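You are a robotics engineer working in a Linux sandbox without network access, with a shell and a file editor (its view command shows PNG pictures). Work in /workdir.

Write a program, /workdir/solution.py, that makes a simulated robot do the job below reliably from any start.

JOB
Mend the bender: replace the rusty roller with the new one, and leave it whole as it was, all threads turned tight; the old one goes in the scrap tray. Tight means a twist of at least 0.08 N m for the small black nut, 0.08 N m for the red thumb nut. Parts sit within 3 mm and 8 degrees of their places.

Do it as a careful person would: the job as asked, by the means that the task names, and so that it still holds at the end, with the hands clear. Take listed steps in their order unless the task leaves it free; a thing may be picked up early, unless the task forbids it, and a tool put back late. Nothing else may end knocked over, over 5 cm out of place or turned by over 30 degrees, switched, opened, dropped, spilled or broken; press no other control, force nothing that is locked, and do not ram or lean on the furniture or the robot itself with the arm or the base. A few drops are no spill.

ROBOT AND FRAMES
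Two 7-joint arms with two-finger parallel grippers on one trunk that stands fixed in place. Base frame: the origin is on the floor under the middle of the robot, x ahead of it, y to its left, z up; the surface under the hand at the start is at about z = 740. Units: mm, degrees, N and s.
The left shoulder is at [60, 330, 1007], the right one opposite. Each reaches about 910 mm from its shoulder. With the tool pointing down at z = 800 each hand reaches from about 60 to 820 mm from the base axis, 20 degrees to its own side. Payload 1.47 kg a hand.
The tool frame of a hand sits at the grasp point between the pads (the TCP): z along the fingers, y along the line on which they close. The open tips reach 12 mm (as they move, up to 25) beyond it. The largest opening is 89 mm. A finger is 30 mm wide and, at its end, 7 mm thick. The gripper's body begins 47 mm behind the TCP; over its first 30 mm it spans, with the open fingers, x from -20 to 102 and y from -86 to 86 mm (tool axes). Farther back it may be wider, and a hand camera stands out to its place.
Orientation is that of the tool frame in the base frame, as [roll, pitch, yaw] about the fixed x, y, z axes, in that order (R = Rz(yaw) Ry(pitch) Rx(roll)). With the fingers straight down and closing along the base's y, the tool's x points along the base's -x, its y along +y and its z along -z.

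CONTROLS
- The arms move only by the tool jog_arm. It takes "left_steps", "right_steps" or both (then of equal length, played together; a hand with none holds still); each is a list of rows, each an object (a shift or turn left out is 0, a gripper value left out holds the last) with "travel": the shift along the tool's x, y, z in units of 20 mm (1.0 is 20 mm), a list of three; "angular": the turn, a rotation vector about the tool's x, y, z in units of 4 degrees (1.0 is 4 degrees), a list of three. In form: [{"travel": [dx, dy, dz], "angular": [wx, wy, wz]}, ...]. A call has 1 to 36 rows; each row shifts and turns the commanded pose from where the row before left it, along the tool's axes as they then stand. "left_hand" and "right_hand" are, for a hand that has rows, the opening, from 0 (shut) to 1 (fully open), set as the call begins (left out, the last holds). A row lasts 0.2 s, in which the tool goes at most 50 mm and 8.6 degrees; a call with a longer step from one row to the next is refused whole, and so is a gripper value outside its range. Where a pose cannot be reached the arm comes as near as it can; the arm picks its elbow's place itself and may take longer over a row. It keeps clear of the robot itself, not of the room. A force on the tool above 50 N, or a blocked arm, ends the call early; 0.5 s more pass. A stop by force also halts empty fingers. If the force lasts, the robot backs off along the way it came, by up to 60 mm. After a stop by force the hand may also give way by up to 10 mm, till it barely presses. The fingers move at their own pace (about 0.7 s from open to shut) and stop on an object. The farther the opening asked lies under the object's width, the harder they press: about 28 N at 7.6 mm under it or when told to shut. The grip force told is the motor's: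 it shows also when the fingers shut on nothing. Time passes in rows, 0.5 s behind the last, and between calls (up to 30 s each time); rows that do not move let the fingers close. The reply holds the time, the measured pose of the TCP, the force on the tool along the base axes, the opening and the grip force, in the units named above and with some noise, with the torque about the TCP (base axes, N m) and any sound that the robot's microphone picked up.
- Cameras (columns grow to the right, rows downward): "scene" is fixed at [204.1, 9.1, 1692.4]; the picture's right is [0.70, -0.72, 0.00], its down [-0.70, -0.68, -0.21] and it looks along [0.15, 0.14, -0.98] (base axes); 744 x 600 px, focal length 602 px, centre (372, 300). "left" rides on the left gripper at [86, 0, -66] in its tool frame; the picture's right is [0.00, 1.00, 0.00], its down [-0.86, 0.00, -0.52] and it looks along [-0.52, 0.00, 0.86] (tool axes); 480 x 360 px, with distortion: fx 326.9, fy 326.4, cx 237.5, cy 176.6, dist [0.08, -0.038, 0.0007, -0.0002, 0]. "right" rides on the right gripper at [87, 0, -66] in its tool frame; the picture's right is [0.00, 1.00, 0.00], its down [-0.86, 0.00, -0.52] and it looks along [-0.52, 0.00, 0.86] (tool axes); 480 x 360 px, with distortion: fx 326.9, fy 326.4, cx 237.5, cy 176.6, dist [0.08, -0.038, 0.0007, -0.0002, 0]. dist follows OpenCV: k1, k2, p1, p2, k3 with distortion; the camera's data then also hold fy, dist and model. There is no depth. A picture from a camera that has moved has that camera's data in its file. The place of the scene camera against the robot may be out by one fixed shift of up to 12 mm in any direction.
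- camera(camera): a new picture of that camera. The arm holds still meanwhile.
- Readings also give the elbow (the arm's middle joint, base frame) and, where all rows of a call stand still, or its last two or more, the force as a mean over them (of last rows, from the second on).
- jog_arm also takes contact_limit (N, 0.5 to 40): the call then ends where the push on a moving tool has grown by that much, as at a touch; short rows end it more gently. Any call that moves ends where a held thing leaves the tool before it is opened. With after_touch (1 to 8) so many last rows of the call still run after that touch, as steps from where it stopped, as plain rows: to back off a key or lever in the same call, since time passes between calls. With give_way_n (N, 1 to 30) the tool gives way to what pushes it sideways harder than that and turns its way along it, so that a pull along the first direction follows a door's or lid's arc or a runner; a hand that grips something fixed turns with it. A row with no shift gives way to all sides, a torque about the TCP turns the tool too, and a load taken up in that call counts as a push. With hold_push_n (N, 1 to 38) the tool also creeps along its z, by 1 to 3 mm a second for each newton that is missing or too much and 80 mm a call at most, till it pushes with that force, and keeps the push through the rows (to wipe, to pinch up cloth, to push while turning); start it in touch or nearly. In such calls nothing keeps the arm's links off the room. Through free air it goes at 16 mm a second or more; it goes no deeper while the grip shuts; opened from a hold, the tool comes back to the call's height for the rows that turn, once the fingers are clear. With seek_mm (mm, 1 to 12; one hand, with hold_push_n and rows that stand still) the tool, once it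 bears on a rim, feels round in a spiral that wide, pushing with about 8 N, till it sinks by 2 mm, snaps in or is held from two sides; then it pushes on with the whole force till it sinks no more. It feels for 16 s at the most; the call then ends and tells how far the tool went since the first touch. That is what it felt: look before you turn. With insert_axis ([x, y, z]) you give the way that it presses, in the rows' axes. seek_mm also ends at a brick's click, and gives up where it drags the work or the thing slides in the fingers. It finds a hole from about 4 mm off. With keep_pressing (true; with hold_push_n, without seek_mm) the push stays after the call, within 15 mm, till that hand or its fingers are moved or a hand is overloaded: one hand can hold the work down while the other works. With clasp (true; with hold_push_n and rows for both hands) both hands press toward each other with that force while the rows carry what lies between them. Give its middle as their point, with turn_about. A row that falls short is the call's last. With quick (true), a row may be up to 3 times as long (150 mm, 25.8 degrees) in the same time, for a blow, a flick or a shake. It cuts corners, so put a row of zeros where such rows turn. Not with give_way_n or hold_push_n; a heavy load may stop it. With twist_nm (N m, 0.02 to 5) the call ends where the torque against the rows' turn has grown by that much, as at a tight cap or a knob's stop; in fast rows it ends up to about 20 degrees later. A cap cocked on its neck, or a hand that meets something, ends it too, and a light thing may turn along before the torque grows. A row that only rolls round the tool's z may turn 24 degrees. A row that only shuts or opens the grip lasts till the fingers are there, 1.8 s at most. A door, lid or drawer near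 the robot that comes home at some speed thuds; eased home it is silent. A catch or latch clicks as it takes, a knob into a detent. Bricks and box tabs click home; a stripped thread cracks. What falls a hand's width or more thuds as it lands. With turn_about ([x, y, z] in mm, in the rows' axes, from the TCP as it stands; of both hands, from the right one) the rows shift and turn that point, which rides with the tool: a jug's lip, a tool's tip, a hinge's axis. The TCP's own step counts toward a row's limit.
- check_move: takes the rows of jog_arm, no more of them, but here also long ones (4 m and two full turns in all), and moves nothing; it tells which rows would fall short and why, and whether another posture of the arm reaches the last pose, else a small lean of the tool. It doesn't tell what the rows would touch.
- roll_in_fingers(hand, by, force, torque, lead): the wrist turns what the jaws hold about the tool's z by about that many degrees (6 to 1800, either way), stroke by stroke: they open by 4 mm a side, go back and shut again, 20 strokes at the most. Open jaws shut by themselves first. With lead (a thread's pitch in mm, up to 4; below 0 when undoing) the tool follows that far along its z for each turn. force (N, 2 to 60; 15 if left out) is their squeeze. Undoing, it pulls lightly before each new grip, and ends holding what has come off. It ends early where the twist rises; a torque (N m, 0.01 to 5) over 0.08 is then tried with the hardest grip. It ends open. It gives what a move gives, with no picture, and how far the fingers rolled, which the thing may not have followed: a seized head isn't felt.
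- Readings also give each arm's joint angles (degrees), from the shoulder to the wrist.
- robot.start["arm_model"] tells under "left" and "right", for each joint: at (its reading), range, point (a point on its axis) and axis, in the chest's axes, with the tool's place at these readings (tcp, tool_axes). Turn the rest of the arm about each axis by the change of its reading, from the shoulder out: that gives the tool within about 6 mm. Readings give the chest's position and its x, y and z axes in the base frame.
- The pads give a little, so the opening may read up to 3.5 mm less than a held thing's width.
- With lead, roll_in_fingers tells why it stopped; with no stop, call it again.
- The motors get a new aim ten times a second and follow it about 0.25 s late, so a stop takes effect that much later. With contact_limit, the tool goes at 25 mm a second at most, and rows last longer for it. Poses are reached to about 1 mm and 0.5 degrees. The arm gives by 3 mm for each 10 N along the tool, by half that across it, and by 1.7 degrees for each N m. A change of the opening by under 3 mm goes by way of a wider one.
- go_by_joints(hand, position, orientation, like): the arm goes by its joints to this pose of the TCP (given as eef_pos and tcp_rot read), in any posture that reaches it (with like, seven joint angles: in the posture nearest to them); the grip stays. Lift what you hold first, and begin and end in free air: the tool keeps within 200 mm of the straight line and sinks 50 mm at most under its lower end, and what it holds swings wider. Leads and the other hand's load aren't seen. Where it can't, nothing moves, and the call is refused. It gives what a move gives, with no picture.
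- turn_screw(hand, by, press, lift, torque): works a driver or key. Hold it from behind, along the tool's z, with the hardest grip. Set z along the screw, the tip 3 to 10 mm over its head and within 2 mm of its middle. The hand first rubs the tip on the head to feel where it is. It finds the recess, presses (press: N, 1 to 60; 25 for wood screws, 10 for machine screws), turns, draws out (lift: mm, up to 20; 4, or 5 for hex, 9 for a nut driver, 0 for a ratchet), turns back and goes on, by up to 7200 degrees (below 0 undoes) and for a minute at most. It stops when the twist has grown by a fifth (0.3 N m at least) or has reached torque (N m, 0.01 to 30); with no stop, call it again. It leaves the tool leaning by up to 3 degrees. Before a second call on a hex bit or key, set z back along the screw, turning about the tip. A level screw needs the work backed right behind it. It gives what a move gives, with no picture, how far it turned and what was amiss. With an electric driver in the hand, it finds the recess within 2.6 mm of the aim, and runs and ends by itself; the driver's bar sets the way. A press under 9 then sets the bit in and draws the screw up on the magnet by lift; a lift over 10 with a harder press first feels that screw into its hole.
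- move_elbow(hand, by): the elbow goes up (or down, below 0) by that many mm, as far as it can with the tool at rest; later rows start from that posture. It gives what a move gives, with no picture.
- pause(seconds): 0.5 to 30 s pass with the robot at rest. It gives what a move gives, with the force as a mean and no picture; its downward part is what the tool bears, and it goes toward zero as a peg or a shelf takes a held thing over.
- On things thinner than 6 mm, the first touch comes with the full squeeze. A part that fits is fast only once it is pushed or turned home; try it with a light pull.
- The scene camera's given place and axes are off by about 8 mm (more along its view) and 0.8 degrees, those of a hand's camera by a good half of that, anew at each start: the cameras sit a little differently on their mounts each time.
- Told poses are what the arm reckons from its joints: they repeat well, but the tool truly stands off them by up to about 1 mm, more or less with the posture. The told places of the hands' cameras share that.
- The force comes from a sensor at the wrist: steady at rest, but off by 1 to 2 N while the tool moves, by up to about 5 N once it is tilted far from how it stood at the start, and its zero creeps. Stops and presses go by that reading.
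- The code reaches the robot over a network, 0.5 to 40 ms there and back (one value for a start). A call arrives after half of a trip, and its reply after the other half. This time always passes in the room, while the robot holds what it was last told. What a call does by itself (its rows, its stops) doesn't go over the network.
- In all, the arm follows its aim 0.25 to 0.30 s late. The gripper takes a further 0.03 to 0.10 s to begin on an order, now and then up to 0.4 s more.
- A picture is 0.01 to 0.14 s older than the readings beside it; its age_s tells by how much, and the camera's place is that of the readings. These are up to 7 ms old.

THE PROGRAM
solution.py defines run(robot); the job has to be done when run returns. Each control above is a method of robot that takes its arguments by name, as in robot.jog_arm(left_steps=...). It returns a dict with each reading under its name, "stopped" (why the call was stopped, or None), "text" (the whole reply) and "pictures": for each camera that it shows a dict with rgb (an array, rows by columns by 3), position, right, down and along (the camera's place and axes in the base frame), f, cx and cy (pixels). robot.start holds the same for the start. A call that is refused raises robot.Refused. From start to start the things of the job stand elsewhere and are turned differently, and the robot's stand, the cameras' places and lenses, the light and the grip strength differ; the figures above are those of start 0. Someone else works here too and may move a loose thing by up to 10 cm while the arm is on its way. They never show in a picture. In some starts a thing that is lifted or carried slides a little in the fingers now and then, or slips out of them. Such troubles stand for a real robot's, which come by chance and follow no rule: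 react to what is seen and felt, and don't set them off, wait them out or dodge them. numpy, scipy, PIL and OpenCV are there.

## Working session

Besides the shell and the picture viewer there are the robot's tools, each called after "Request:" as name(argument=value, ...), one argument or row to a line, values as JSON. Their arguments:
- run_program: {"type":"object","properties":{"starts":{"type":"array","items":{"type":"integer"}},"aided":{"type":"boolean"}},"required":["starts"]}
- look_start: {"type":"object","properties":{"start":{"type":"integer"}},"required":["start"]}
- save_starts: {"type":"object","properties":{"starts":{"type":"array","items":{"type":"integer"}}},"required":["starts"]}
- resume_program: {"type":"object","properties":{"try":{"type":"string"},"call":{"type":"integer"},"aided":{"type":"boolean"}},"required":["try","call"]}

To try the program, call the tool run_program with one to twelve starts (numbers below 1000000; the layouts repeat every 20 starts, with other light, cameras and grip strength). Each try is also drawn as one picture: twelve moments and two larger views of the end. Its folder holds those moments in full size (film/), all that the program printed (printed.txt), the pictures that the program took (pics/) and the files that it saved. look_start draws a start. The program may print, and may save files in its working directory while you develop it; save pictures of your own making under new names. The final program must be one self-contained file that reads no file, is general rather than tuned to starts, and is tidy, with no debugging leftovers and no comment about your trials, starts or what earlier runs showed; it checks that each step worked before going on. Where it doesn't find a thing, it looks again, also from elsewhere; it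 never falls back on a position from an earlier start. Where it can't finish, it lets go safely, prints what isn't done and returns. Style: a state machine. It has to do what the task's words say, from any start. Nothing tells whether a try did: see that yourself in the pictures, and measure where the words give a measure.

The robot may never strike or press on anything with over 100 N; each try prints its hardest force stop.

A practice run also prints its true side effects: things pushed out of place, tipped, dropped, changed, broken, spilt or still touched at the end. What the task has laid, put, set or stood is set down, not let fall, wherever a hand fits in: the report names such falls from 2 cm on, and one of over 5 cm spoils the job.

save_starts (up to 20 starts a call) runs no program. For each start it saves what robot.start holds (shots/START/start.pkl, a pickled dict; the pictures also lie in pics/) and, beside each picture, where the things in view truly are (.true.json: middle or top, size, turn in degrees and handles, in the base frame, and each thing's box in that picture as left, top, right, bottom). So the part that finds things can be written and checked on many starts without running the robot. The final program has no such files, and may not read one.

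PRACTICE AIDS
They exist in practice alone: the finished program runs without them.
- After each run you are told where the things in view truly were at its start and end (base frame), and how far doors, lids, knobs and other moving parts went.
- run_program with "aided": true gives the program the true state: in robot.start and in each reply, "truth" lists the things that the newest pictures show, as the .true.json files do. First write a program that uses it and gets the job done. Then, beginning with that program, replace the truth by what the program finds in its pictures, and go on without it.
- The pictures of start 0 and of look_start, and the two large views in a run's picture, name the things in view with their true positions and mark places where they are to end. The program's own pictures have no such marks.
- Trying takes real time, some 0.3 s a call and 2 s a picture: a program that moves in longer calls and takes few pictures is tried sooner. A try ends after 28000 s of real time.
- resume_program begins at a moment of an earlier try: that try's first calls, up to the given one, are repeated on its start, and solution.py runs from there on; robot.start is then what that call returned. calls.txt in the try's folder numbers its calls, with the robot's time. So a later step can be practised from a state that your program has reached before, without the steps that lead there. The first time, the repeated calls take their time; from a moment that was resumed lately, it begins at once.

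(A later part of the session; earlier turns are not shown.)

```bash
cd /workdir && cd dev && cd .. && PYTHONPATH=dev python3 dev/show.py 036_start117 41 42 43 45; cat src/c_view.py src/d_fit.py
```

```text
# ---------------------------------------------------------------- seeing

SIGHT_STEPS = np.r_[np.geomspace(0.8, 30.0, 19), np.arange(37.0, 135.0, 7.0)]
FINGER_HULLS = np.array([[[16, -0.5, 1], [16, 8, 1], [16, -0.5, -45], [16, 11, -45]],
                         [[16, 2, -16], [16, 15, -16], [20, 4, -70], [20, 32, -70]]])


def tip_reach(opening):
    """How far the fingertips stand beyond the TCP."""
    return float(np.interp(opening, [0, 20, 40, 60, 75, 89], [24.2, 25.0, 23.7, 20.8, 17.0, 11.8]))


def hues(rgb):
    """Redness, blueness and lightness of a picture, on a scale of logarithms."""
    level = np.log(cv2.GaussianBlur(np.asarray(rgb, np.float32), (0, 0), 1) + 8)
    return np.stack([level[..., 0] - level[..., 1], level[..., 2] - level[..., 1], level.mean(-1)], -1)


def wood_hue(rgb):
    """The commonest warm hue in a picture from above the table."""
    pairs = hues(rgb)[..., :2].reshape(-1, 2)
    counts, reds, blues = np.histogram2d(*pairs.T, bins=40, range=[(0.05, 0.85), (-0.9, -0.1)])
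    i, j = np.unravel_index(ndimage.gaussian_filter(counts, 1).argmax(), counts.shape)
    return np.array([reds[i:i + 2].mean(), blues[j:j + 2].mean()])


class View:
    """One picture of the hand camera. Its mount, a pose in the camera's axes, corrects the told place."""

    def __init__(self, picture, hand, opening, mount, wood):
        self.rgb = np.asarray(picture['rgb'], np.float32)
        self.smooth = cv2.GaussianBlur(self.rgb, (0, 0), 0.6)
        axes = np.c_[picture['right'], picture['down'], picture['along']]
        self.told = pose_of(picture['position'], Rotation.from_matrix(axes).as_matrix())
        self.focus = np.array([picture['f'], picture.get('fy', picture['f'])])
        self.centre = np.array([picture['cx'], picture['cy']])
        self.lens = np.array(picture.get('dist', np.zeros(5)), float)
        self.hand, self.mount = hand, mount
        self.clear = np.zeros(self.rgb.shape[:2], np.uint8)
        self.clear[4:-4, 4:-4] = 1
        for side in (-1, 1):
            for hull in FINGER_HULLS:
                corners = (hull + [0, opening / 2, tip_reach(opening)]) * [1, side, 1]
                corners = self.project(carry(hand, np.vstack([corners, corners * [-1, 1, 1]])))
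                cv2.fillConvexPoly(self.clear, cv2.convexHull(corners.round().astype(np.int32)), 0)
        self.masks = self.colours(wood)

    @property
    def camera(self):
        return self.told @ self.mount

    def project(self, points, camera=None):
        camera = self.camera if camera is None else camera
        local = (points - camera[:3, 3]) @ camera[:3, :3]
        x, y = np.moveaxis(np.clip(local[..., :2] / np.maximum(local[..., 2:], 1), -1.2, 1.2), -1, 0)
        k1, k2, p1, p2, k3 = self.lens
        rr = x * x + y * y
        bulge = 1 + rr * (k1 + rr * (k2 + rr * k3))
        u = x * bulge + 2 * p1 * x * y + p2 * (rr + 2 * x * x)
        v = y * bulge + 2 * p2 * x * y + p1 * (rr + 2 * y * y)
        return np.stack([u, v], -1) * self.focus + self.centre

    def scale_at(self, point):
        """How far the picture of a point goes for a step along x and for one along y."""
        return (self.project(point + np.eye(3)[:2]) - self.project(point)).T

    def level_shift(self, point, pixels):
        """The level shift of a point that shifts its picture by so many pixels."""
        return np.r_[np.linalg.lstsq(self.scale_at(point), pixels, rcond=None)[0], 0]

    def sample(self, image, pixels):
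        pixels = np.asarray(pixels, np.float32)
        return cv2.remap(image, pixels[..., 0], pixels[..., 1], cv2.INTER_LINEAR,
                         borderMode=cv2.BORDER_REPLICATE)

    def colours(self, wood):
        """Masks by colour, judged against the hue of the table's wood."""
        redness, blueness, light = np.moveaxis(hues(self.rgb), -1, 0)
        redness, blueness = redness - wood[0], blueness - wood[1]
        woody = (redness > -0.12) & (redness < 0.16) & (blueness > -0.14) & (blueness < 0.1)
        light = light - np.median(light[woody] if woody.sum() > 500 else light)
        lit = light > -1.35
        masks = {'bare': woody & (light > -0.65),
                 'green': (redness < -0.27) & (blueness < 0.17) & (blueness > -0.3) & lit,
                 'yellow': blueness < -0.33,
                 'red': (redness > 0.12) & (blueness > 0.06) & (redness + 2 * blueness > 0.5),
                 'rust': (redness > 0.15) & (redness < 0.5) & (np.abs(blueness) < 0.14) & (light < -0.2),
                 'pale': (redness < 0.03) & (redness > -0.45) & (blueness > 0.13) & (blueness < 0.55) & lit}
        return {name: (mask * self.clear).astype(np.float32) for name, mask in masks.items()}

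    def shows(self, pixels):
        height, width = self.clear.shape
        u, v = np.moveaxis(pixels.round().astype(int), -1, 0)
        return self.clear[np.clip(v, 0, height - 1), np.clip(u, 0, width - 1)] > 0


def hidden(points, eye, bodies):
    """Which points the bodies, pairs of blocks and pose, hide from the eye."""
    sight = eye - points
    sight /= np.linalg.norm(sight, axis=1, keepdims=True)
    trail = points[:, None] + sight[:, None] * SIGHT_STEPS[:, None]
    covered = np.zeros(len(points), bool)
    for blocks, pose in bodies:
        local = carry(np.linalg.inv(pose), trail)
        for block in blocks:
            if not block.hole:
                covered |= (block.distance(local) < -0.25).any(1)
    return covered


def outline_in(view, blocks, pose, others=()):
    """The edge points of a body that a view shows: in the body's axes, as pixels, and their normals."""
    eye = view.camera[:3, 3]
    edges = [block.edges(carry(np.linalg.inv(pose), eye)) for block in blocks]
    local, ways = (np.vstack(part) for part in zip(*edges))
    points = carry(pose, local)
    pixels = view.project(points)
    along = view.project(carry(pose, local + 0.1 * ways)) - pixels
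    keep = view.shows(pixels)
    keep[keep] = ~hidden(points[keep], eye, [(blocks, pose), *others])
    along = along[keep] / np.maximum(np.linalg.norm(along[keep], axis=1, keepdims=True), 1e-9)
    return local[keep], pixels[keep], along[:, ::-1] * [1, -1]


def edges_near(view, pixels, normals, reach):
    """Along each normal, the offset in pixels of the best edge within reach, and its strength."""
    offsets = np.arange(-reach - 1, reach + 1.01, 0.5)
    across = pixels[:, None] + normals[:, None] * offsets[:, None]
    sideways = (normals[:, ::-1] * [1, -1])[:, None]
    profile = sum(view.sample(view.smooth, across + side * sideways) for side in (-1.2, 0, 1.2)) / 3
    slope = np.linalg.norm(profile[:, 2:] - profile[:, :-2], axis=2)
    slope *= 8 / np.sqrt(profile.mean((1, 2))[:, None] + 4)
    left, here, right = slope[:, :-2], slope[:, 1:-1], slope[:, 2:]
    offsets = offsets[2:-2]
    merit = np.sqrt(here) * ((here >= left) & (here > right)) / (1 + (offsets / reach) ** 2)
    rows, best = np.arange(len(pixels)), merit.argmax(1)
    a, b, c = left[rows, best], here[rows, best], right[rows, best]
    offset = offsets[best] + np.clip(0.25 * (c - a) / np.maximum(2 * b - a - c, 1e-6), -0.5, 0.5)
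    return offset, b * (merit[rows, best] > 0)


MOUNT_SLACK = np.array([5.0, 5.0, 5.0, 0.4, 0.4, 0.4])
MOUNT_DEPTHS = (0, 12, -12)     # first guesses at how far the camera sits ahead of its told place
ARM_SLACK = 0.35
CLEAR_EDGE = 7.0


def fit(views, blocks, pose, slack, others=(), reaches=(4, 2.5, 1.5), calibrate=False):
    """Move a body till its outline lies on the edges in the views.

    slack tells how far it may plausibly be off along and about its own axes, 0 holding it fast.
    With calibrate the camera's mount is solved for too, and set in the views.
    Returns the pose and the share of the outline that lies on an edge.
    """
    count = len(views)
    spread = np.r_[slack, MOUNT_SLACK * calibrate, np.full(3 * count, ARM_SLACK * (count > 1))]
    free = np.flatnonzero(spread)
    state = np.zeros(len(spread))
    state[6:12] = np.r_[views[0].mount[:3, 3],
                        Rotation.from_matrix(views[0].mount[:3, :3]).as_rotvec(degrees=True)]

    def placed(state, index):
        return shifted(nudged(pose, state[:6]), state[12 + 3 * index:15 + 3 * index])

    def misses(state, index, local, targets, normals):
        camera = views[index].told @ nudged(np.eye(4), state[6:12])
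        pixels = views[index].project(carry(placed(state, index), local), camera)
        return ((pixels - targets) * normals).sum(1)

    hits = []
    for reach in reaches:
        matches = []
        for index, view in enumerate(views):
            local, pixels, normals = outline_in(view, blocks, placed(state, index), others)
            if len(local):
                offset, strength = edges_near(view, pixels, normals, reach)
                matches.append(((index, local, pixels + normals * offset[:, None], normals), strength))
        for _ in range(3):
            stiffness = np.diag(spread[free] ** -2.0)
            pull = -stiffness @ state[free]
            hits = []
            for match, strength in matches:
                miss = misses(state, *match)
                slopes = np.zeros((len(miss), len(free)))
                for column, entry in enumerate(free):
                    if entry < 12 or (entry - 12) // 3 == match[0]:
                        moved = state + 0.01 * (np.arange(len(state)) == entry)
                        slopes[:, column] = (misses(moved, *match) - miss) / 0.01
                weight = np.minimum(strength / 20, 1) ** 2 / (1 + (3 * miss / reach) ** 2)
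                stiffness += slopes.T @ (slopes * weight[:, None])
                pull -= slopes.T @ (miss * weight)
                hits.extend((np.abs(miss) < 0.8) & (strength > CLEAR_EDGE))
            state[free] += np.linalg.solve(stiffness, pull)
        if calibrate:
            for view in views:
                view.mount = nudged(np.eye(4), state[6:12])
    return nudged(pose, state[:6]), float(np.sum(hits)) / max(len(hits), 30)


def best_shift(view, pixels, normals, radius):
    """The shift in pixels that lays an outline best on the picture's edges, and how well it then lies."""
    if len(pixels) < 12:
        return np.zeros(2), 0.0
    every = max(1, len(pixels) // 160)
    pixels, normals = pixels[::every], normals[::every]
    steps = np.arange(-radius, radius + 1.0)
    shifts = np.stack(np.meshgrid(steps, steps), -1).reshape(-1, 2)
    at = pixels + shifts[:, None]
    before, after = view.sample(view.smooth, at - normals), view.sample(view.smooth, at + normals)
    slope = np.linalg.norm(after - before, axis=2) * 8 / np.sqrt((before + after).mean(2) / 2 + 4)
    merit = (slope / (slope + 25)).mean(1)
    return shifts[merit.argmax()], float(merit.max())


def slide_onto_edges(view, blocks, pose, leeway, others=()):
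    """Slide a body sideways, by up to leeway, to where it fits best. Returns the pose and its merit."""
    local, pixels, normals = outline_in(view, blocks, pose, others)
    if len(local) < 12:
        return pose, 0.0
    middle = carry(pose, local.mean(0))
    radius = int(np.clip(leeway * np.linalg.norm(view.scale_at(middle), 2), 1, 22))
    shift, merit = best_shift(view, pixels, normals, radius)
    return shifted(pose, view.level_shift(middle, shift)), merit


def colour_share(view, colour, thing, pose, others=()):
    """How much of the top of a thing's lowest block shows in that colour."""
    block = thing.blocks[0]
    ring = block.outline - block.normals * min(3.0, block.corner / 3 + 2)
    points = carry(pose, np.c_[ring, np.full(len(ring), block.high)])
    pixels = view.project(points)
    keep = view.shows(pixels) & ~hidden(points, view.camera[:3, 3], others)
    if keep.sum() < 6:
        return 0.0
    return float(view.sample(view.masks[colour], pixels[keep][None]).mean())


def silhouette(view, bodies):
    mask = np.zeros(view.clear.shape, np.uint8)
    for blocks, pose in bodies:
        for block in blocks:
            pixels = view.project(carry(pose, block.rims()))
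            cv2.fillConvexPoly(mask, cv2.convexHull(pixels.round().astype(np.int32)), 1)
    return mask


def ground_share(view, thing, pose, others):
    """How much of the picture close round a thing shows wood or known things; round a print it is little."""
    away = cv2.distanceTransform(1 - silhouette(view, [(thing.blocks, pose)]), cv2.DIST_L2, 3)
    band = (away > 4) & (away < 12) & (view.clear > 0)
    return float(np.maximum(view.masks['bare'], silhouette(view, others))[band].mean()) if band.any() else 0.0


def credibility(views, thing, pose, others):
    """From 0 to 1: how well the colours on and round an outline suit the thing."""
    colour = np.mean([colour_share(view, thing.colour, thing, pose, others) for view in views])
    ground = np.mean([ground_share(view, thing, pose, others) for view in views])
    return min(1.0, colour / 0.6) * min(1.0, ground / 0.55)


def settle(view, thing, pose, leeway, turns=(0,), others=()):
    """Fit a thing that stands near pose, trying the given turns about its middle. Returns pose and score."""
    def spun(pose, angle):
        return pose @ upright(*thing.middle, angle) @ pose_of(-thing.middle)

    if thing.period == 90 and len(thing.blocks) > 1:
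        pose, _ = slide_onto_edges(view, thing.blocks[:2] + thing.blocks[3:], pose, leeway, others)
        pose, _ = fit([view], thing.blocks[:2] + thing.blocks[3:], pose, [3, 3, 0, 0, 0, 0],
                      [(thing.blocks[2:3], pose), *others], (2.5, 1.5))
        options = [spun(pose, angle) for angle in range(-45, 45, 3)]
        pose = max(options, key=lambda option: best_shift(
            view, *outline_in(view, thing.blocks[2:3], option, others)[1:], 0)[1])
    else:
        options = [slide_onto_edges(view, thing.blocks, spun(pose, angle), leeway, others) for angle in turns]
        pose = max(options, key=lambda option: option[1])[0]
    pose, share = fit([view], thing.blocks, pose, [3, 3, 0, 0, 0, 4 * bool(thing.period)], others, (2.5, 1.5, 1.5))
    return pose, share * credibility([view], thing, pose, others)


class Ground:
    """A level square of the room as a grid, onto which pictures are laid."""

    def __init__(self, middle, half, cell):
        steps = np.arange(-half, half + cell / 2, cell)
        self.points = np.stack(np.meshgrid(middle[0] + steps, middle[1] + steps, indexing='ij'), -1)
        self.cell = cell

    def lay(self, view, level, image):
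        pixels = view.project(np.dstack([self.points, np.full(self.points.shape[:2], level)]))
        return view.sample(image, pixels) * view.shows(pixels)

    def at(self, grid, points):
        index = np.round((np.asarray(points)[..., :2] - self.points[0, 0]) / self.cell).astype(int)
        index = np.clip(index, 0, len(grid) - 1)
        return grid[index[..., 0], index[..., 1]]

    def distance_to(self, mask):
        return ndimage.distance_transform_edt(~mask) * self.cell if mask.any() else np.full(mask.shape, 1e3)

    def large_patches(self, mask, size):
        """The convex hulls of those patches of a mask that are longer than size."""
        hulls = np.zeros(mask.shape, np.uint8)
        for contour in cv2.findContours(mask.astype(np.uint8), cv2.RETR_EXTERNAL, cv2.CHAIN_APPROX_SIMPLE)[0]:
            sides = np.array(cv2.minAreaRect(contour)[1]) * self.cell
            if sides.max() > size and sides.min() > size / 3:
                cv2.fillConvexPoly(hulls, cv2.convexHull(contour), 1)
        return hulls > 0


def likely_places(view, thing, level, near, within, count=5):
    """Upright poses at which a patch of the thing's colour and size shows, the likeliest first."""
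    block = thing.blocks[0]
    size = block.core.max() + block.corner
    ground = Ground(near, within + size + 10, max(1.5, size / 20, within / 200))
    patch = ground.lay(view, level + block.high, view.masks[thing.colour])
    steps = np.arange(-math.ceil(1.5 * size / ground.cell + 8), 0) * ground.cell
    steps = np.r_[steps, 0, -steps[::-1]]
    around = np.stack(np.meshgrid(steps, steps, [block.high / 2], indexing='ij'), -1)[:, :, 0]
    yaws = np.arange(0, 180, 10) if block.core.max() > 0 else [0]
    merits = []
    for yaw in yaws:
        beyond = block.beside(around @ turn('z', yaw) + np.r_[block.middle, 0])
        inner, outer = beyond < 0, (beyond > 4) & (beyond < 12)
        merits.append(cv2.filter2D(patch, -1, inner / inner.sum() - outer / outer.sum(),
                                   borderType=cv2.BORDER_CONSTANT))
    merit, which = np.max(merits, 0), np.argmax(merits, 0)
    merit[np.linalg.norm(ground.points - near[:2], axis=2) > within] = 0
    poses = []
    while len(poses) < count and merit.max() > 0.22:
        cell = np.unravel_index(merit.argmax(), merit.shape)
        at = ground.points[cell]
        poses.append(upright(*at, level, yaws[which[cell]]) @ pose_of(np.r_[-block.middle, 0]))
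        merit[np.linalg.norm(ground.points - at, axis=2) < size] = 0
    return poses


def sightings(view, thing, level, near, within, others=()):
    """Poses of a thing standing at that level, with their scores, the best first."""
    turns = [0]
    if thing.blocks[0].core.max() > 0:
        turns = [side + angle for side in range(0, int(thing.period), 180) for angle in (-6, -3, 0, 3, 6)]
    found = [settle(view, thing, pose, 7, turns, others)
             for pose in likely_places(view, thing, level, near, within)]
    return sorted(found, key=lambda sighting: -sighting[1])


def across(view, mark):
    """The matrix that leaves of a shift what lies across the line of sight to a mark."""
    sight = mark - view.camera[:3, 3]
    return np.eye(3) - np.outer(sight, sight) / (sight @ sight)


def meeting_point(views, marks):
    """The point nearest to the lines of sight through the marks."""
    planes = [across(view, mark) for view, mark in zip(views, marks)]
    misses = [plane @ mark for plane, mark in zip(planes, marks)]
    return np.linalg.lstsq(np.vstack(planes), np.concatenate(misses), rcond=None)[0]


def lined_up(views, thing):
    """Shift the camera on its mount till its views agree on where a thing's colour shows. Returns the thing's shift."""
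    top, system, misses = [0, 0, thing.height], [np.zeros((3, 4))], [np.zeros(3)]
    for view in views:
        for pose in likely_places(view, thing, thing.pose[2, 3], thing.pose[:3, 3], 70, 1):
            plane = across(view, carry(pose, top))
            system.append(plane @ np.c_[np.eye(3)[:, :2], -view.camera[:3, :2]])
            misses.append(plane @ (pose - thing.pose)[:3, 3])
    shifts = np.linalg.lstsq(np.vstack(system), np.concatenate(misses), rcond=None)[0]
    for view in views:
        view.mount = nudged(view.mount, [*shifts[2:], 0, 0, 0, 0])
    return np.r_[shifts[:2], 0]


def calibrated(views, blocks, pose, landmark, others):
    """Fit a body and the camera's mount to views from several sides, from a rough pose and a coloured part on it."""
    results = []
    for depth in MOUNT_DEPTHS:
        for view in views:
            view.mount = pose_of([0, 0, depth])
        start = shifted(pose, lined_up(views, landmark))
        results.append((*fit(views, blocks, start, [5, 5, 0, 0, 0, 3], others, (8, 6, 4, 3, 2, 1.5), calibrate=True),
                        views[0].mount))
    pose, share, mount = max(results, key=lambda result: result[1])
    for view in views:
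        view.mount = mount
    return pose, share


def tumbles(thing, near):
    """Poses of a thing that lies any way up about an upright pose."""
    if thing.blocks[0].core.max() > 0:
        leans = [(0, 0), *itertools.product((14, 28), range(0, 360, 90)),
                 *itertools.product((45, thing.side_tilt), (0, 180))]
        turns = [(spin, tilt, spin + way) for spin in range(0, 360, 6) for tilt, way in leans]
    else:
        turns = [(0, 0, 0), *itertools.product([0], {14, 28, 45, 90, thing.side_tilt}, range(0, 360, 10))]
    for spin, tilt, way in turns:
        rotation = Rotation.from_rotvec(tilt * heading(way), degrees=True).as_matrix() @ turn('z', spin)
        pose = pose_of(carry(near, thing.middle), rotation) @ pose_of(-thing.middle)
        yield raised(pose, near[2, 3] - carry(pose, thing.skin)[:, 2].min())


def slide_onto_gains(views, gains, thing, pose):
    """Shift a thing to where its silhouettes take in most of the views' gains. Returns the pose and that amount."""
    middle, marks, reach = carry(pose, thing.middle), [], 25
    for view, gain in zip(views, gains):
        shape = silhouette(view, [(thing.blocks, pose)])[::2, ::2].astype(np.float32)
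        cover = cv2.matchTemplate(np.pad(gain[::2, ::2], reach), shape, cv2.TM_CCORR)
        marks.append(middle + view.level_shift(middle, 2 * (np.array(cv2.minMaxLoc(cover)[3]) - reach)))
    pose = shifted(pose, meeting_point(views, marks) - middle)
    return pose, sum((gain * silhouette(view, [(thing.blocks, pose)])).sum() for view, gain in zip(views, gains))Traceback (most recent call last):
  File "/workdir/dev/show.py", line 2, in <module>
    from rl import *
  File "/workdir/dev/rl.py", line 2, in <module>
    exec(src('a','b','c','d','e','f'))
    ~~~~^^^^^^^^^^^^^^^^^^^^^^^^^^^^^^
  File "<string>", line 11, in <module>
ModuleNotFoundError: No module named 'cv2'
```

View /workdir/v/sheet.png

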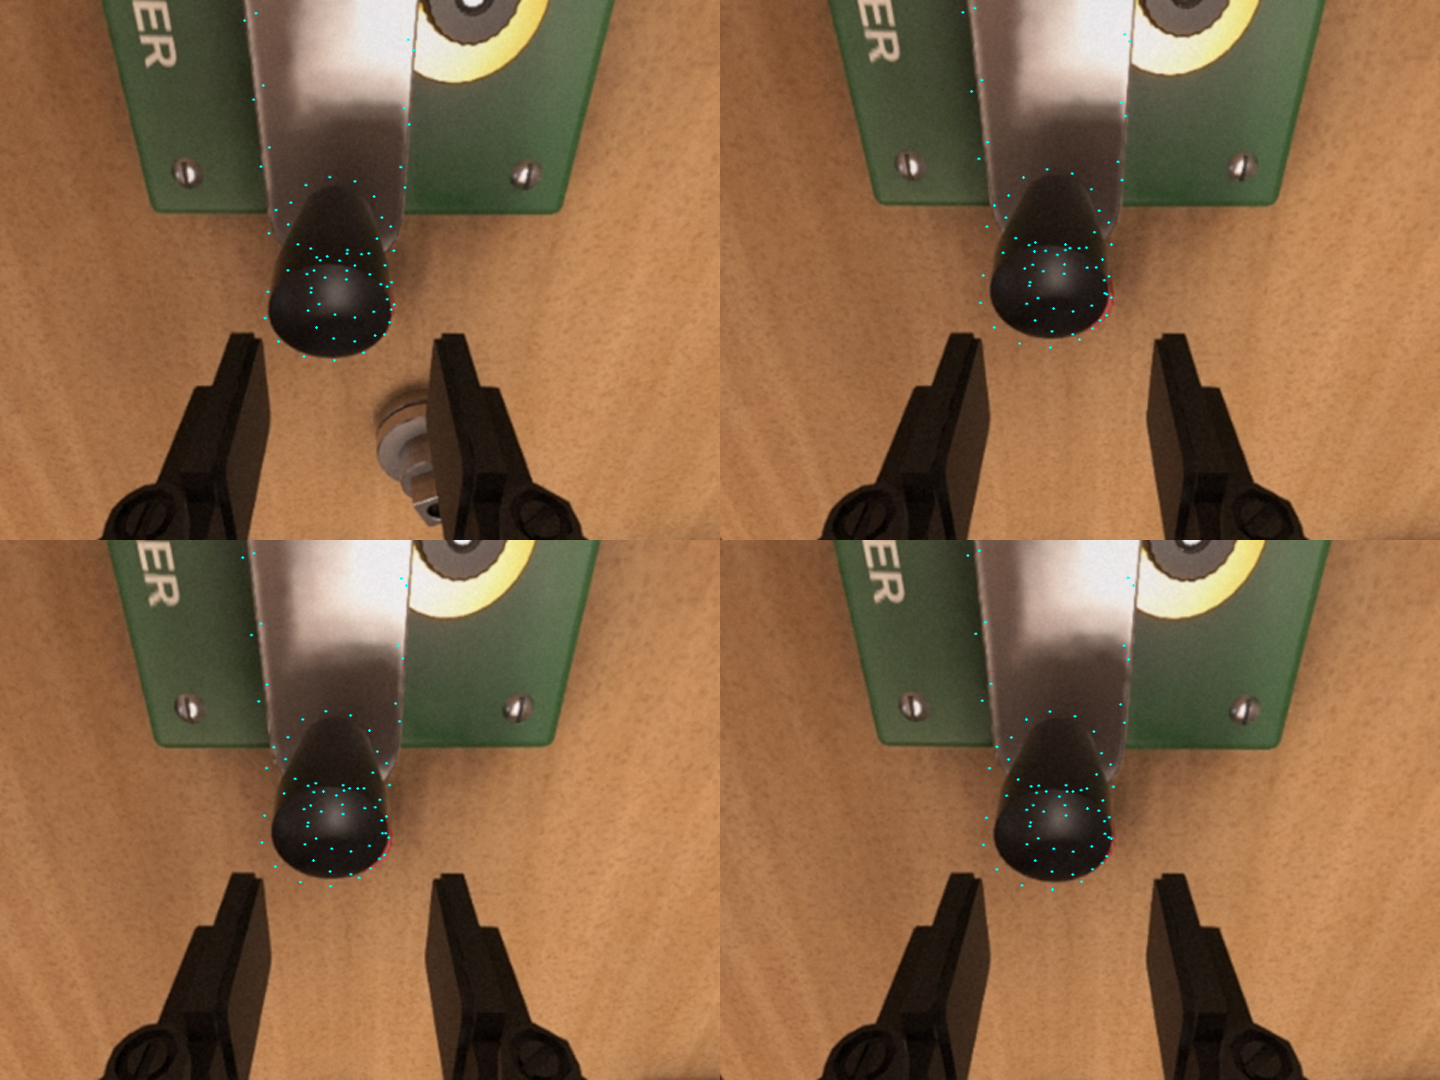

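```bash
cd /workdir && python3 dev/show.py 036_start117 41 42 43 45; cat src/e_hand.py src/f_bench.py
```

```text
# ---------------------------------------------------------------- moving

FULL_OPENING = 88.8
ROW_TURN = 7.5
WRIST_MIDDLE, WRIST_RANGE = -162.0, 148.0
EASY_POSTURE = np.array([35.0, -8.0, 10.0, 102.0, 0.0, 85.0, -20.0])
CAMERA_PLACE, CAMERA_WAY = np.array([86.0, 0.0, -66.0]), np.array([-0.5165, 0.0, 0.8562])
CAMERA_DOWN = 31.0


class Setback(Exception):
    """A step did not work; the job goes on from what is then seen and felt."""


def stance_of(pose, yaw_near):
    """A hand's pose as x, y, z, a yaw near the given one, and its swing away from straight down."""
    down = pose[:3, 2]
    axis = np.cross([0, 0, -1], down)
    swing = axis * math.atan2(np.linalg.norm(axis), -down[2]) / max(np.linalg.norm(axis), 1e-9)
    level = Rotation.from_rotvec(-swing).as_matrix() @ pose[:3, :3]
    yaw = yaw_near + wrap(yaw_of(level) + 180 - yaw_near)
    return np.r_[pose[:3, 3], yaw, np.degrees(level.T @ swing)[:2]]


def pose_at(stance):
    return nudged(pose_of(stance[:3], hand_axes(stance[3])), [0, 0, 0, *stance[4:], 0])


def between(start, end, shift, angle):
    """Poses from one stance to another, at most shift and angle apart, the first left out."""
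    count = max(np.linalg.norm((end - start)[:3]) / shift, np.linalg.norm((end - start)[3:]) / angle)
    return [pose_at(stance) for stance in np.linspace(start, end, max(1, math.ceil(count)) + 1)[1:]]


def rows_along(poses):
    steps = [np.linalg.inv(before) @ after for before, after in zip(poses, poses[1:])]
    return [{'travel': (step[:3, 3] / 20).tolist(),
             'angular': (Rotation.from_matrix(step[:3, :3]).as_rotvec(degrees=True) / 4).tolist()}
            for step in steps]


def camera_aimed_at(point, distance, yaw, lean=0.0):
    axes = hand_axes(yaw, lean)
    return pose_of(point - axes @ (CAMERA_PLACE + distance * CAMERA_WAY), axes)


def grip_of(part, pose, spin=0.0, lean=0.0):
    """The pose of the hand on a part at that pose. A leaning hand holds it by the lower corner of the pads."""
    axes, side = hand_axes(0, lean), math.copysign(1, lean)
    corner = np.array([side * np.interp(abs(lean), [0, 7, 15, 30, 60, 90, 115], [15, 4, 6, 4, -4, -4, -13]), 0, 0])
    tips = corner + 15 * side * axes[:, 0]
    tool = pose_of(tips - axes[:, 2] * tip_reach(part.width), axes)
    return pose @ upright(part.hold.along, 0, part.hold.over, spin) @ tool


def hand_skin(opening):
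    """Points on the fingers, their links, the palm, the camera and the wrist, in the tool's axes."""
    finger = np.array([(0, 0), (7, 0), (0, -14), (15, -14), (0, -30), (16, -30)]) + [opening / 2, tip_reach(opening)]
    link = np.linspace(finger[-1] - [0, 14], [56 + opening / 3, -34 - opening / 2], 5)
    points = [(x, side * y, z) for x in np.linspace(-16.5, 16.5, 7) for y, z in [*finger, *link] for side in (-1, 1)]
    points += [(x, y, -44) for x in np.linspace(-26, 26, 5) for y in np.linspace(-54, 54, 9)]
    points += [(x, y, -64) for x in np.linspace(70, 114, 5) for y in np.linspace(-20, 20, 4)]
    points += [(*(60 * heading(angle)[:2]), z) for angle in range(0, 360, 30) for z in (-110, -150, -190)]
    return np.array(points)


class Hand:
    """One arm with its gripper. It keeps the last readings and the pose it was last sent to."""

    def __init__(self, robot, side):
        self.robot, self.side = robot, side
        self.reply = robot.start
        self.model = robot.start['arm_model'][side]
        self.shoulder = np.add(robot.start['chest position'], self.model['point'][0])
        self.aim = self.pose

    def read(self, name):
        return self.reply[f'{self.side}_{name}']

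    @property
    def pose(self):
        return pose_of(self.read('eef_pos'), Rotation.from_euler('xyz', self.read('tcp_rot'), degrees=True).as_matrix())

    @property
    def opening(self):
        return self.read('opening')

    @property
    def stance(self):
        return stance_of(self.aim, self.bearing(self.aim[:3, 3]) + WRIST_MIDDLE - self.read('joint angles')[6])

    @property
    def is_wound_up(self):
        """Whether the shoulder or the wrist has swung round to where the arm cannot move freely."""
        joints = np.array(self.read('joint angles'))
        return np.abs(joints[[0, 2, 4]]).max() > 100 or abs(joints[1]) > 85 or joints[5] < 5

    def bearing(self, point):
        return math.degrees(math.atan2(point[1] - self.shoulder[1], point[0] - self.shoulder[0]))

    def stance_for(self, pose):
        return stance_of(pose, self.bearing(pose[:3, 3]) + WRIST_MIDDLE)

    def wrist_allows(self, pose):
        return abs(self.stance_for(pose)[3] - self.bearing(pose[:3, 3]) - WRIST_MIDDLE) < WRIST_RANGE

    def reaches(self, pose, spare=12.0):
        """Whether the arm gets to a pose, with some reach to spare."""
        farther = shifted(pose, spare * heading(self.bearing(pose[:3, 3])))
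        rows = rows_along([self.aim, *between(self.stance, self.stance_for(farther), 150, 40)])
        return self.wrist_allows(pose) and 'short' not in self.robot.check_move(**{f'{self.side}_steps': rows})['text']

    def holds(self, part):
        return self.read('finger_force') > 5 and -3.5 < self.opening - part.width < 2.5

    def use(self, control, **arguments):
        """Call one of the controls that move the arm by themselves. Returns why it stopped, or ''."""
        self.reply = getattr(self.robot, control)(hand=self.side, **arguments)
        self.aim = self.pose
        return self.reply['stopped'] or ''

    def jog(self, rows, opening=None, **options):
        if opening is not None:
            options[f'{self.side}_hand'] = min(opening / FULL_OPENING, 1.0)
        self.reply = self.robot.jog_arm(**{f'{self.side}_steps': rows}, **options)
        return self.reply['stopped'] or ''

    def grip(self, opening):
        self.jog([{}], opening)

    def move(self, goal, shift=40.0, angle=ROW_TURN, rest=0, **options):
        """Go straight to a pose or a stance, in rows of that size. Returns why it stopped short, or ''."""
        end = self.stance_for(goal) if goal.ndim == 2 else goal
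        poses = between(self.stance, end, shift, angle)
        rows = rows_along([self.aim, *poses]) + [{}] * rest
        for first in range(0, len(rows), 36):
            stopped = self.jog(rows[first:first + 36], **options)
            if stopped:
                self.aim = self.pose
                return stopped
        miss = self.pose[:3, 3] - end[:3]
        if {'give_way_n', 'hold_push_n'} & set(options):
            self.aim = self.pose
        elif np.linalg.norm(miss) > 4 or np.abs(self.pose - poses[-1])[:3, :3].max() > 0.06:
            self.aim = self.pose
            return 'the arm fell short'
        else:
            self.aim = shifted(poses[-1], 0.3 * miss)
        return ''

    def go(self, goal, **options):
        """A move that is meant to meet nothing."""
        stopped = self.move(goal, **options)
        if stopped:
            raise Setback(stopped.split(';')[0])

    def pose_with(self, joints):
        """The pose of the tool at these joint angles."""
        pose = pose_of(self.reply['chest position'], np.transpose(self.reply['chest axes']))
        for axis, point, angle in zip(self.model['axis'], self.model['point'], joints - self.model['at']):
            rotation = Rotation.from_rotvec(np.multiply(axis, angle), degrees=True).as_matrix()
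            pose = pose @ pose_of(point - rotation @ point, rotation)
        return pose @ pose_of(self.model['tcp'], np.transpose(self.model['tool_axes']))

    def go_by_joints(self, joints, lowest=0.0):
        """Go to these joint angles, or to a like posture higher up if the tool would then be too low."""
        pose = self.pose_with(joints)
        pose = raised(pose, max(0.0, lowest - pose[2, 3]))
        self.use('go_by_joints', position=pose[:3, 3].tolist(), like=joints.tolist(),
                 orientation=Rotation.from_matrix(pose[:3, :3]).as_euler('xyz', degrees=True).tolist())

    def take_posture(self, joints):
        """Go to these joint angles, by way of the halfway posture if there is no direct way."""
        try:
            self.go_by_joints(joints)
        except self.robot.Refused:
            self.go_by_joints((joints + self.read('joint angles')) / 2, lowest=self.pose[2, 3])
            self.go_by_joints(joints)
        if gap(self.pose[:3, 3], self.pose_with(joints)[:3, 3]) > 30:
            raise Setback(f'the {self.side} arm did not get to its posture')

    def rise_to(self, height, **options):
        """Go straight up to a height, if the hand is below it. Returns why it stopped short, or ''."""
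        rise = height - self.aim[2, 3]
        return self.move(raised(self.aim, rise), **options) if rise > 0 else ''


# ---------------------------------------------------------------- the bench

TABLE_LEVEL = 740.0
LEAFLET_RISE = 2.76
LEAFLET_HEIGHT = 265.0


class Bench:
    """What is known of the table and of the things on it."""

    def __init__(self):
        self.level = TABLE_LEVEL
        self.bender, self.tray = make_bender(), make_tray()
        self.rusty, self.new = make_roller('rusty roller', 'rust'), make_roller('new roller', 'pale')
        self.crank, self.spacer, self.nut = make_crank(), make_spacer(), make_nut()
        self.things = [self.bender, self.tray, self.rusty, self.new, self.crank, self.spacer, self.nut]
        self.goal = [self.new, self.crank, self.spacer, self.nut]
        self.stack = []
        self.crank_yaw = 0.0
        self.ground = Ground((500, 0), 640, 4.0)
        self.bare = np.zeros(self.ground.points.shape[:2], bool)
        self.to_leaflet = np.full(self.bare.shape, 1e3)

    @property
    def post(self):
        return self.bender.pose[:3, 3]

    def on_post(self, part, yaw, height=None):
        return upright(*self.post[:2], self.level + (part.seat if height is None else height), yaw)

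    def is_low(self, part):
        return part.pose[2, 3] - self.level - part.seat < 3.5 or part is self.nut

    def is_home(self, part):
        in_line = not part.period or abs(wrap(yaw_of(part.pose) - self.crank_yaw, part.period)) < 6
        return in_line and self.is_low(part) and not part.is_askew

    def note(self, thing, pose):
        """Enter a lost thing where it was found. The thumb nut looks alike from both sides, so it keeps its face."""
        if gap(pose[:3, 3], self.post) < 8:
            thing.place = 'post'
            self.stack.append(thing)
        else:
            thing.place = 'tray' if all(self.is_over(self.tray, at) for at in carry(pose, thing.skin)) else 'loose'
            if thing is self.nut and pose[:3, 2] @ thing.pose[:3, 2] < 0:
                pose = pose @ thing.flip
        thing.pose, thing.toppled = pose, tilt_of(pose) > TOPPLED

    def lies_on_bender(self, thing):
        return thing.place == 'loose' and self.is_over(self.bender, carry(thing.pose, thing.middle))

    def lose(self, thing):
        """Stop trusting where a thing is; what lies in the tray goes with the tray."""
        for other in self.things:
            if other is thing or thing is self.tray and other.place == 'tray':
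                other.place = 'lost'
        self.stack = [part for part in self.stack if part is not thing]

    def loose_near(self, thing):
        """The loose parts close to a thing, the nearest first."""
        def distance(part):
            return gap(carry(part.pose, part.middle), carry(thing.pose, thing.middle))

        loose = [part for part in self.things if part.place == 'loose' and part.holds and part is not thing]
        return sorted((part for part in loose if distance(part) < 120), key=distance)

    def is_over(self, thing, point):
        return thing.place != 'lost' and thing.blocks[0].beside(carry(np.linalg.inv(thing.pose), point)) < 0

    def level_at(self, point):
        """The height of what a loose part rests on there."""
        if self.is_over(self.bender, point):
            return self.level + PLATE_TOP
        return self.level + TRAY_FLOOR if self.is_over(self.tray, point) else self.level

    def landing(self, part, pose):
        """Where a part comes to stand that is let go at a pose."""
        middle = carry(pose, part.middle)
        return upright(*middle[:2], self.level_at(middle), yaw_of(pose)) @ pose_of(-part.middle * [1, 1, 0])

    def move_bender(self, pose):
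        for part in self.stack:
            part.pose = shifted(part.pose, pose[:3, 3] - self.post)
        self.bender.pose = pose

    def bodies(self, *but):
        return [thing.body for thing in self.things if thing.place != 'lost' and thing not in but]

    def notice_moves(self, view):
        """A loose thing is lost when bare wood shows in its place."""
        for thing in self.things:
            if thing.place == 'loose' and colour_share(view, 'bare', thing, thing.pose, self.bodies(thing)) > 0.7:
                self.lose(thing)

    def sightings(self, view, thing):
        """Poses, with their scores, at which a thing seems to stand on the table, in the tray or on the plate."""
        areas = [(self.level, view.camera[:3, 3], 330), (self.level + PLATE_TOP, self.post, 100)]
        for level, near, within in areas[:1] if thing is self.tray else areas:
            for pose, score in sightings(view, thing, level, near, within, self.bodies()):
                middle = carry(pose, thing.middle)
                rise = self.level_at(middle) - level
                if abs(rise) < 6 and self.clearance(middle[None], self.tray) > 3:
                    yield raised(pose, rise), score

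    def tumbled(self, views, thing, near):
        """The pose and score of a thing that lies any way up about an upright pose, from views from two sides."""
        others, blocks = self.bodies(thing), thing.blocks[:2] + thing.blocks[3:]
        alike = self.bodies(thing, *(other for other in self.things if other.colour != thing.colour))
        gains = [(view.masks[thing.colour] - 0.3) * view.clear * (1 - silhouette(view, alike)) for view in views]

        def is_possible(pose, slack):
            points = carry(pose, thing.skin)
            return min(self.clearance(points, thing), points[:, 2].min() - self.level) > -slack

        def fitted(pose):
            pose, share = fit(views, blocks, pose, [3, 3, 3, 8, 8, 6], others, (8, 6, 4, 3, 2, 1.5))
            shapes = [silhouette(view, [(thing.blocks, pose)]) > 0 for view in views]
            colour = np.mean([(gain[shape] > 0).sum() / max(shape.sum(), 1) for gain, shape in zip(gains, shapes)])
            ground = np.mean([ground_share(view, thing, pose, others) for view in views])
            return pose, share * min(1.0, colour / 0.52) * min(1.0, ground / 0.55) * is_possible(pose, 5)

        options = sorted((slide_onto_gains(views, gains, thing, pose) for pose in tumbles(thing, near)),
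                         key=lambda option: -option[1])
        likely = itertools.islice((pose for pose, _ in options if is_possible(pose, 12)), 24)
        return max(map(fitted, likely), key=lambda sighting: sighting[1], default=(near, 0.0))

    def chart(self, views):
        """Note where the views show bare wood, and where the leaflet stands."""
        bare, pale = (np.max([self.ground.lay(view, self.level, view.masks[colour]) for view in views], 0) > 0.5
                      for colour in ('bare', 'pale'))
        self.bare = ndimage.binary_opening(ndimage.binary_closing(bare))
        behind = self.ground.points[..., 0] > self.post[0] + 70
        leaflet = self.ground.large_patches(ndimage.binary_closing(pale & behind & ~self.bare, iterations=2), 200)
        self.to_leaflet = np.where(leaflet, -np.cumsum(leaflet, 0) * self.ground.cell,
                                   self.ground.distance_to(leaflet))

    def clearance(self, points, *but):
        """How near points come to the leaflet and to the known things."""
        height = points[..., 2] - self.level
        nearest = np.maximum(self.ground.at(self.to_leaflet, points) + height / LEAFLET_RISE,
                             height - LEAFLET_HEIGHT).min()
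        for blocks, pose in self.bodies(*but):
            local = carry(np.linalg.inv(pose), points)
            nearest = min(nearest, *(block.distance(local).min() for block in blocks if not block.hole))
        return nearest

    def shows_bare(self, view, pose, part):
        """Whether a view shows wood where a part is to stand, as far as it shows that place at all."""
        points = self.ground.points.reshape(-1, 2)
        points = np.c_[points, np.full(len(points), self.level)]
        points = points[np.linalg.norm(points - pose[:3, 3], axis=1) < 120]
        points = points[part.blocks[0].beside(carry(np.linalg.inv(pose), points)) < 12]
        pixels = view.project(points)[None]
        unhidden = cv2.erode(view.clear * (1 - silhouette(view, self.bodies())), np.ones((15, 15), np.uint8))
        bare = view.sample(view.masks['bare'], pixels)[view.sample(unhidden, pixels) > 0]
        return len(bare) < 20 or bare.mean() > 0.55

    def strike_out(self, points):
        for point in points:
            self.bare &= np.linalg.norm(self.ground.points - point[:2], axis=2) > 15

    def free_places(self, part, shoulder):
        """Poses on bare wood where a part can wait: near the bender, well in reach and far from the edge first."""
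        room = self.ground.distance_to(~self.bare)
        inland = self.ground.distance_to(~self.ground.large_patches(self.bare, 300))
        away = np.linalg.norm(self.ground.points - self.post[:2], axis=2)
        stretch = np.linalg.norm(self.ground.points - shoulder[:2], axis=2)
        cost = away - np.minimum(room, 60) + 1.5 * np.maximum(120 - inland, 0) + np.maximum(stretch - 620, 0)
        cost[(room < 36) | (away > 300)] = np.inf
        cells = sorted(zip(*np.nonzero(np.isfinite(cost[::3, ::3]))), key=lambda cell: cost[::3, ::3][cell])
        for cell in cells:
            for yaw in self.crank_yaw + np.array([0, 45, -45, 90]):
                pose = upright(*self.ground.points[::3, ::3][cell], self.level, yaw) @ upright(-part.hold.along, 0, 0)
                if self.ground.at(room, carry(pose, part.skin)).min() > 15:
                    yield pose
```

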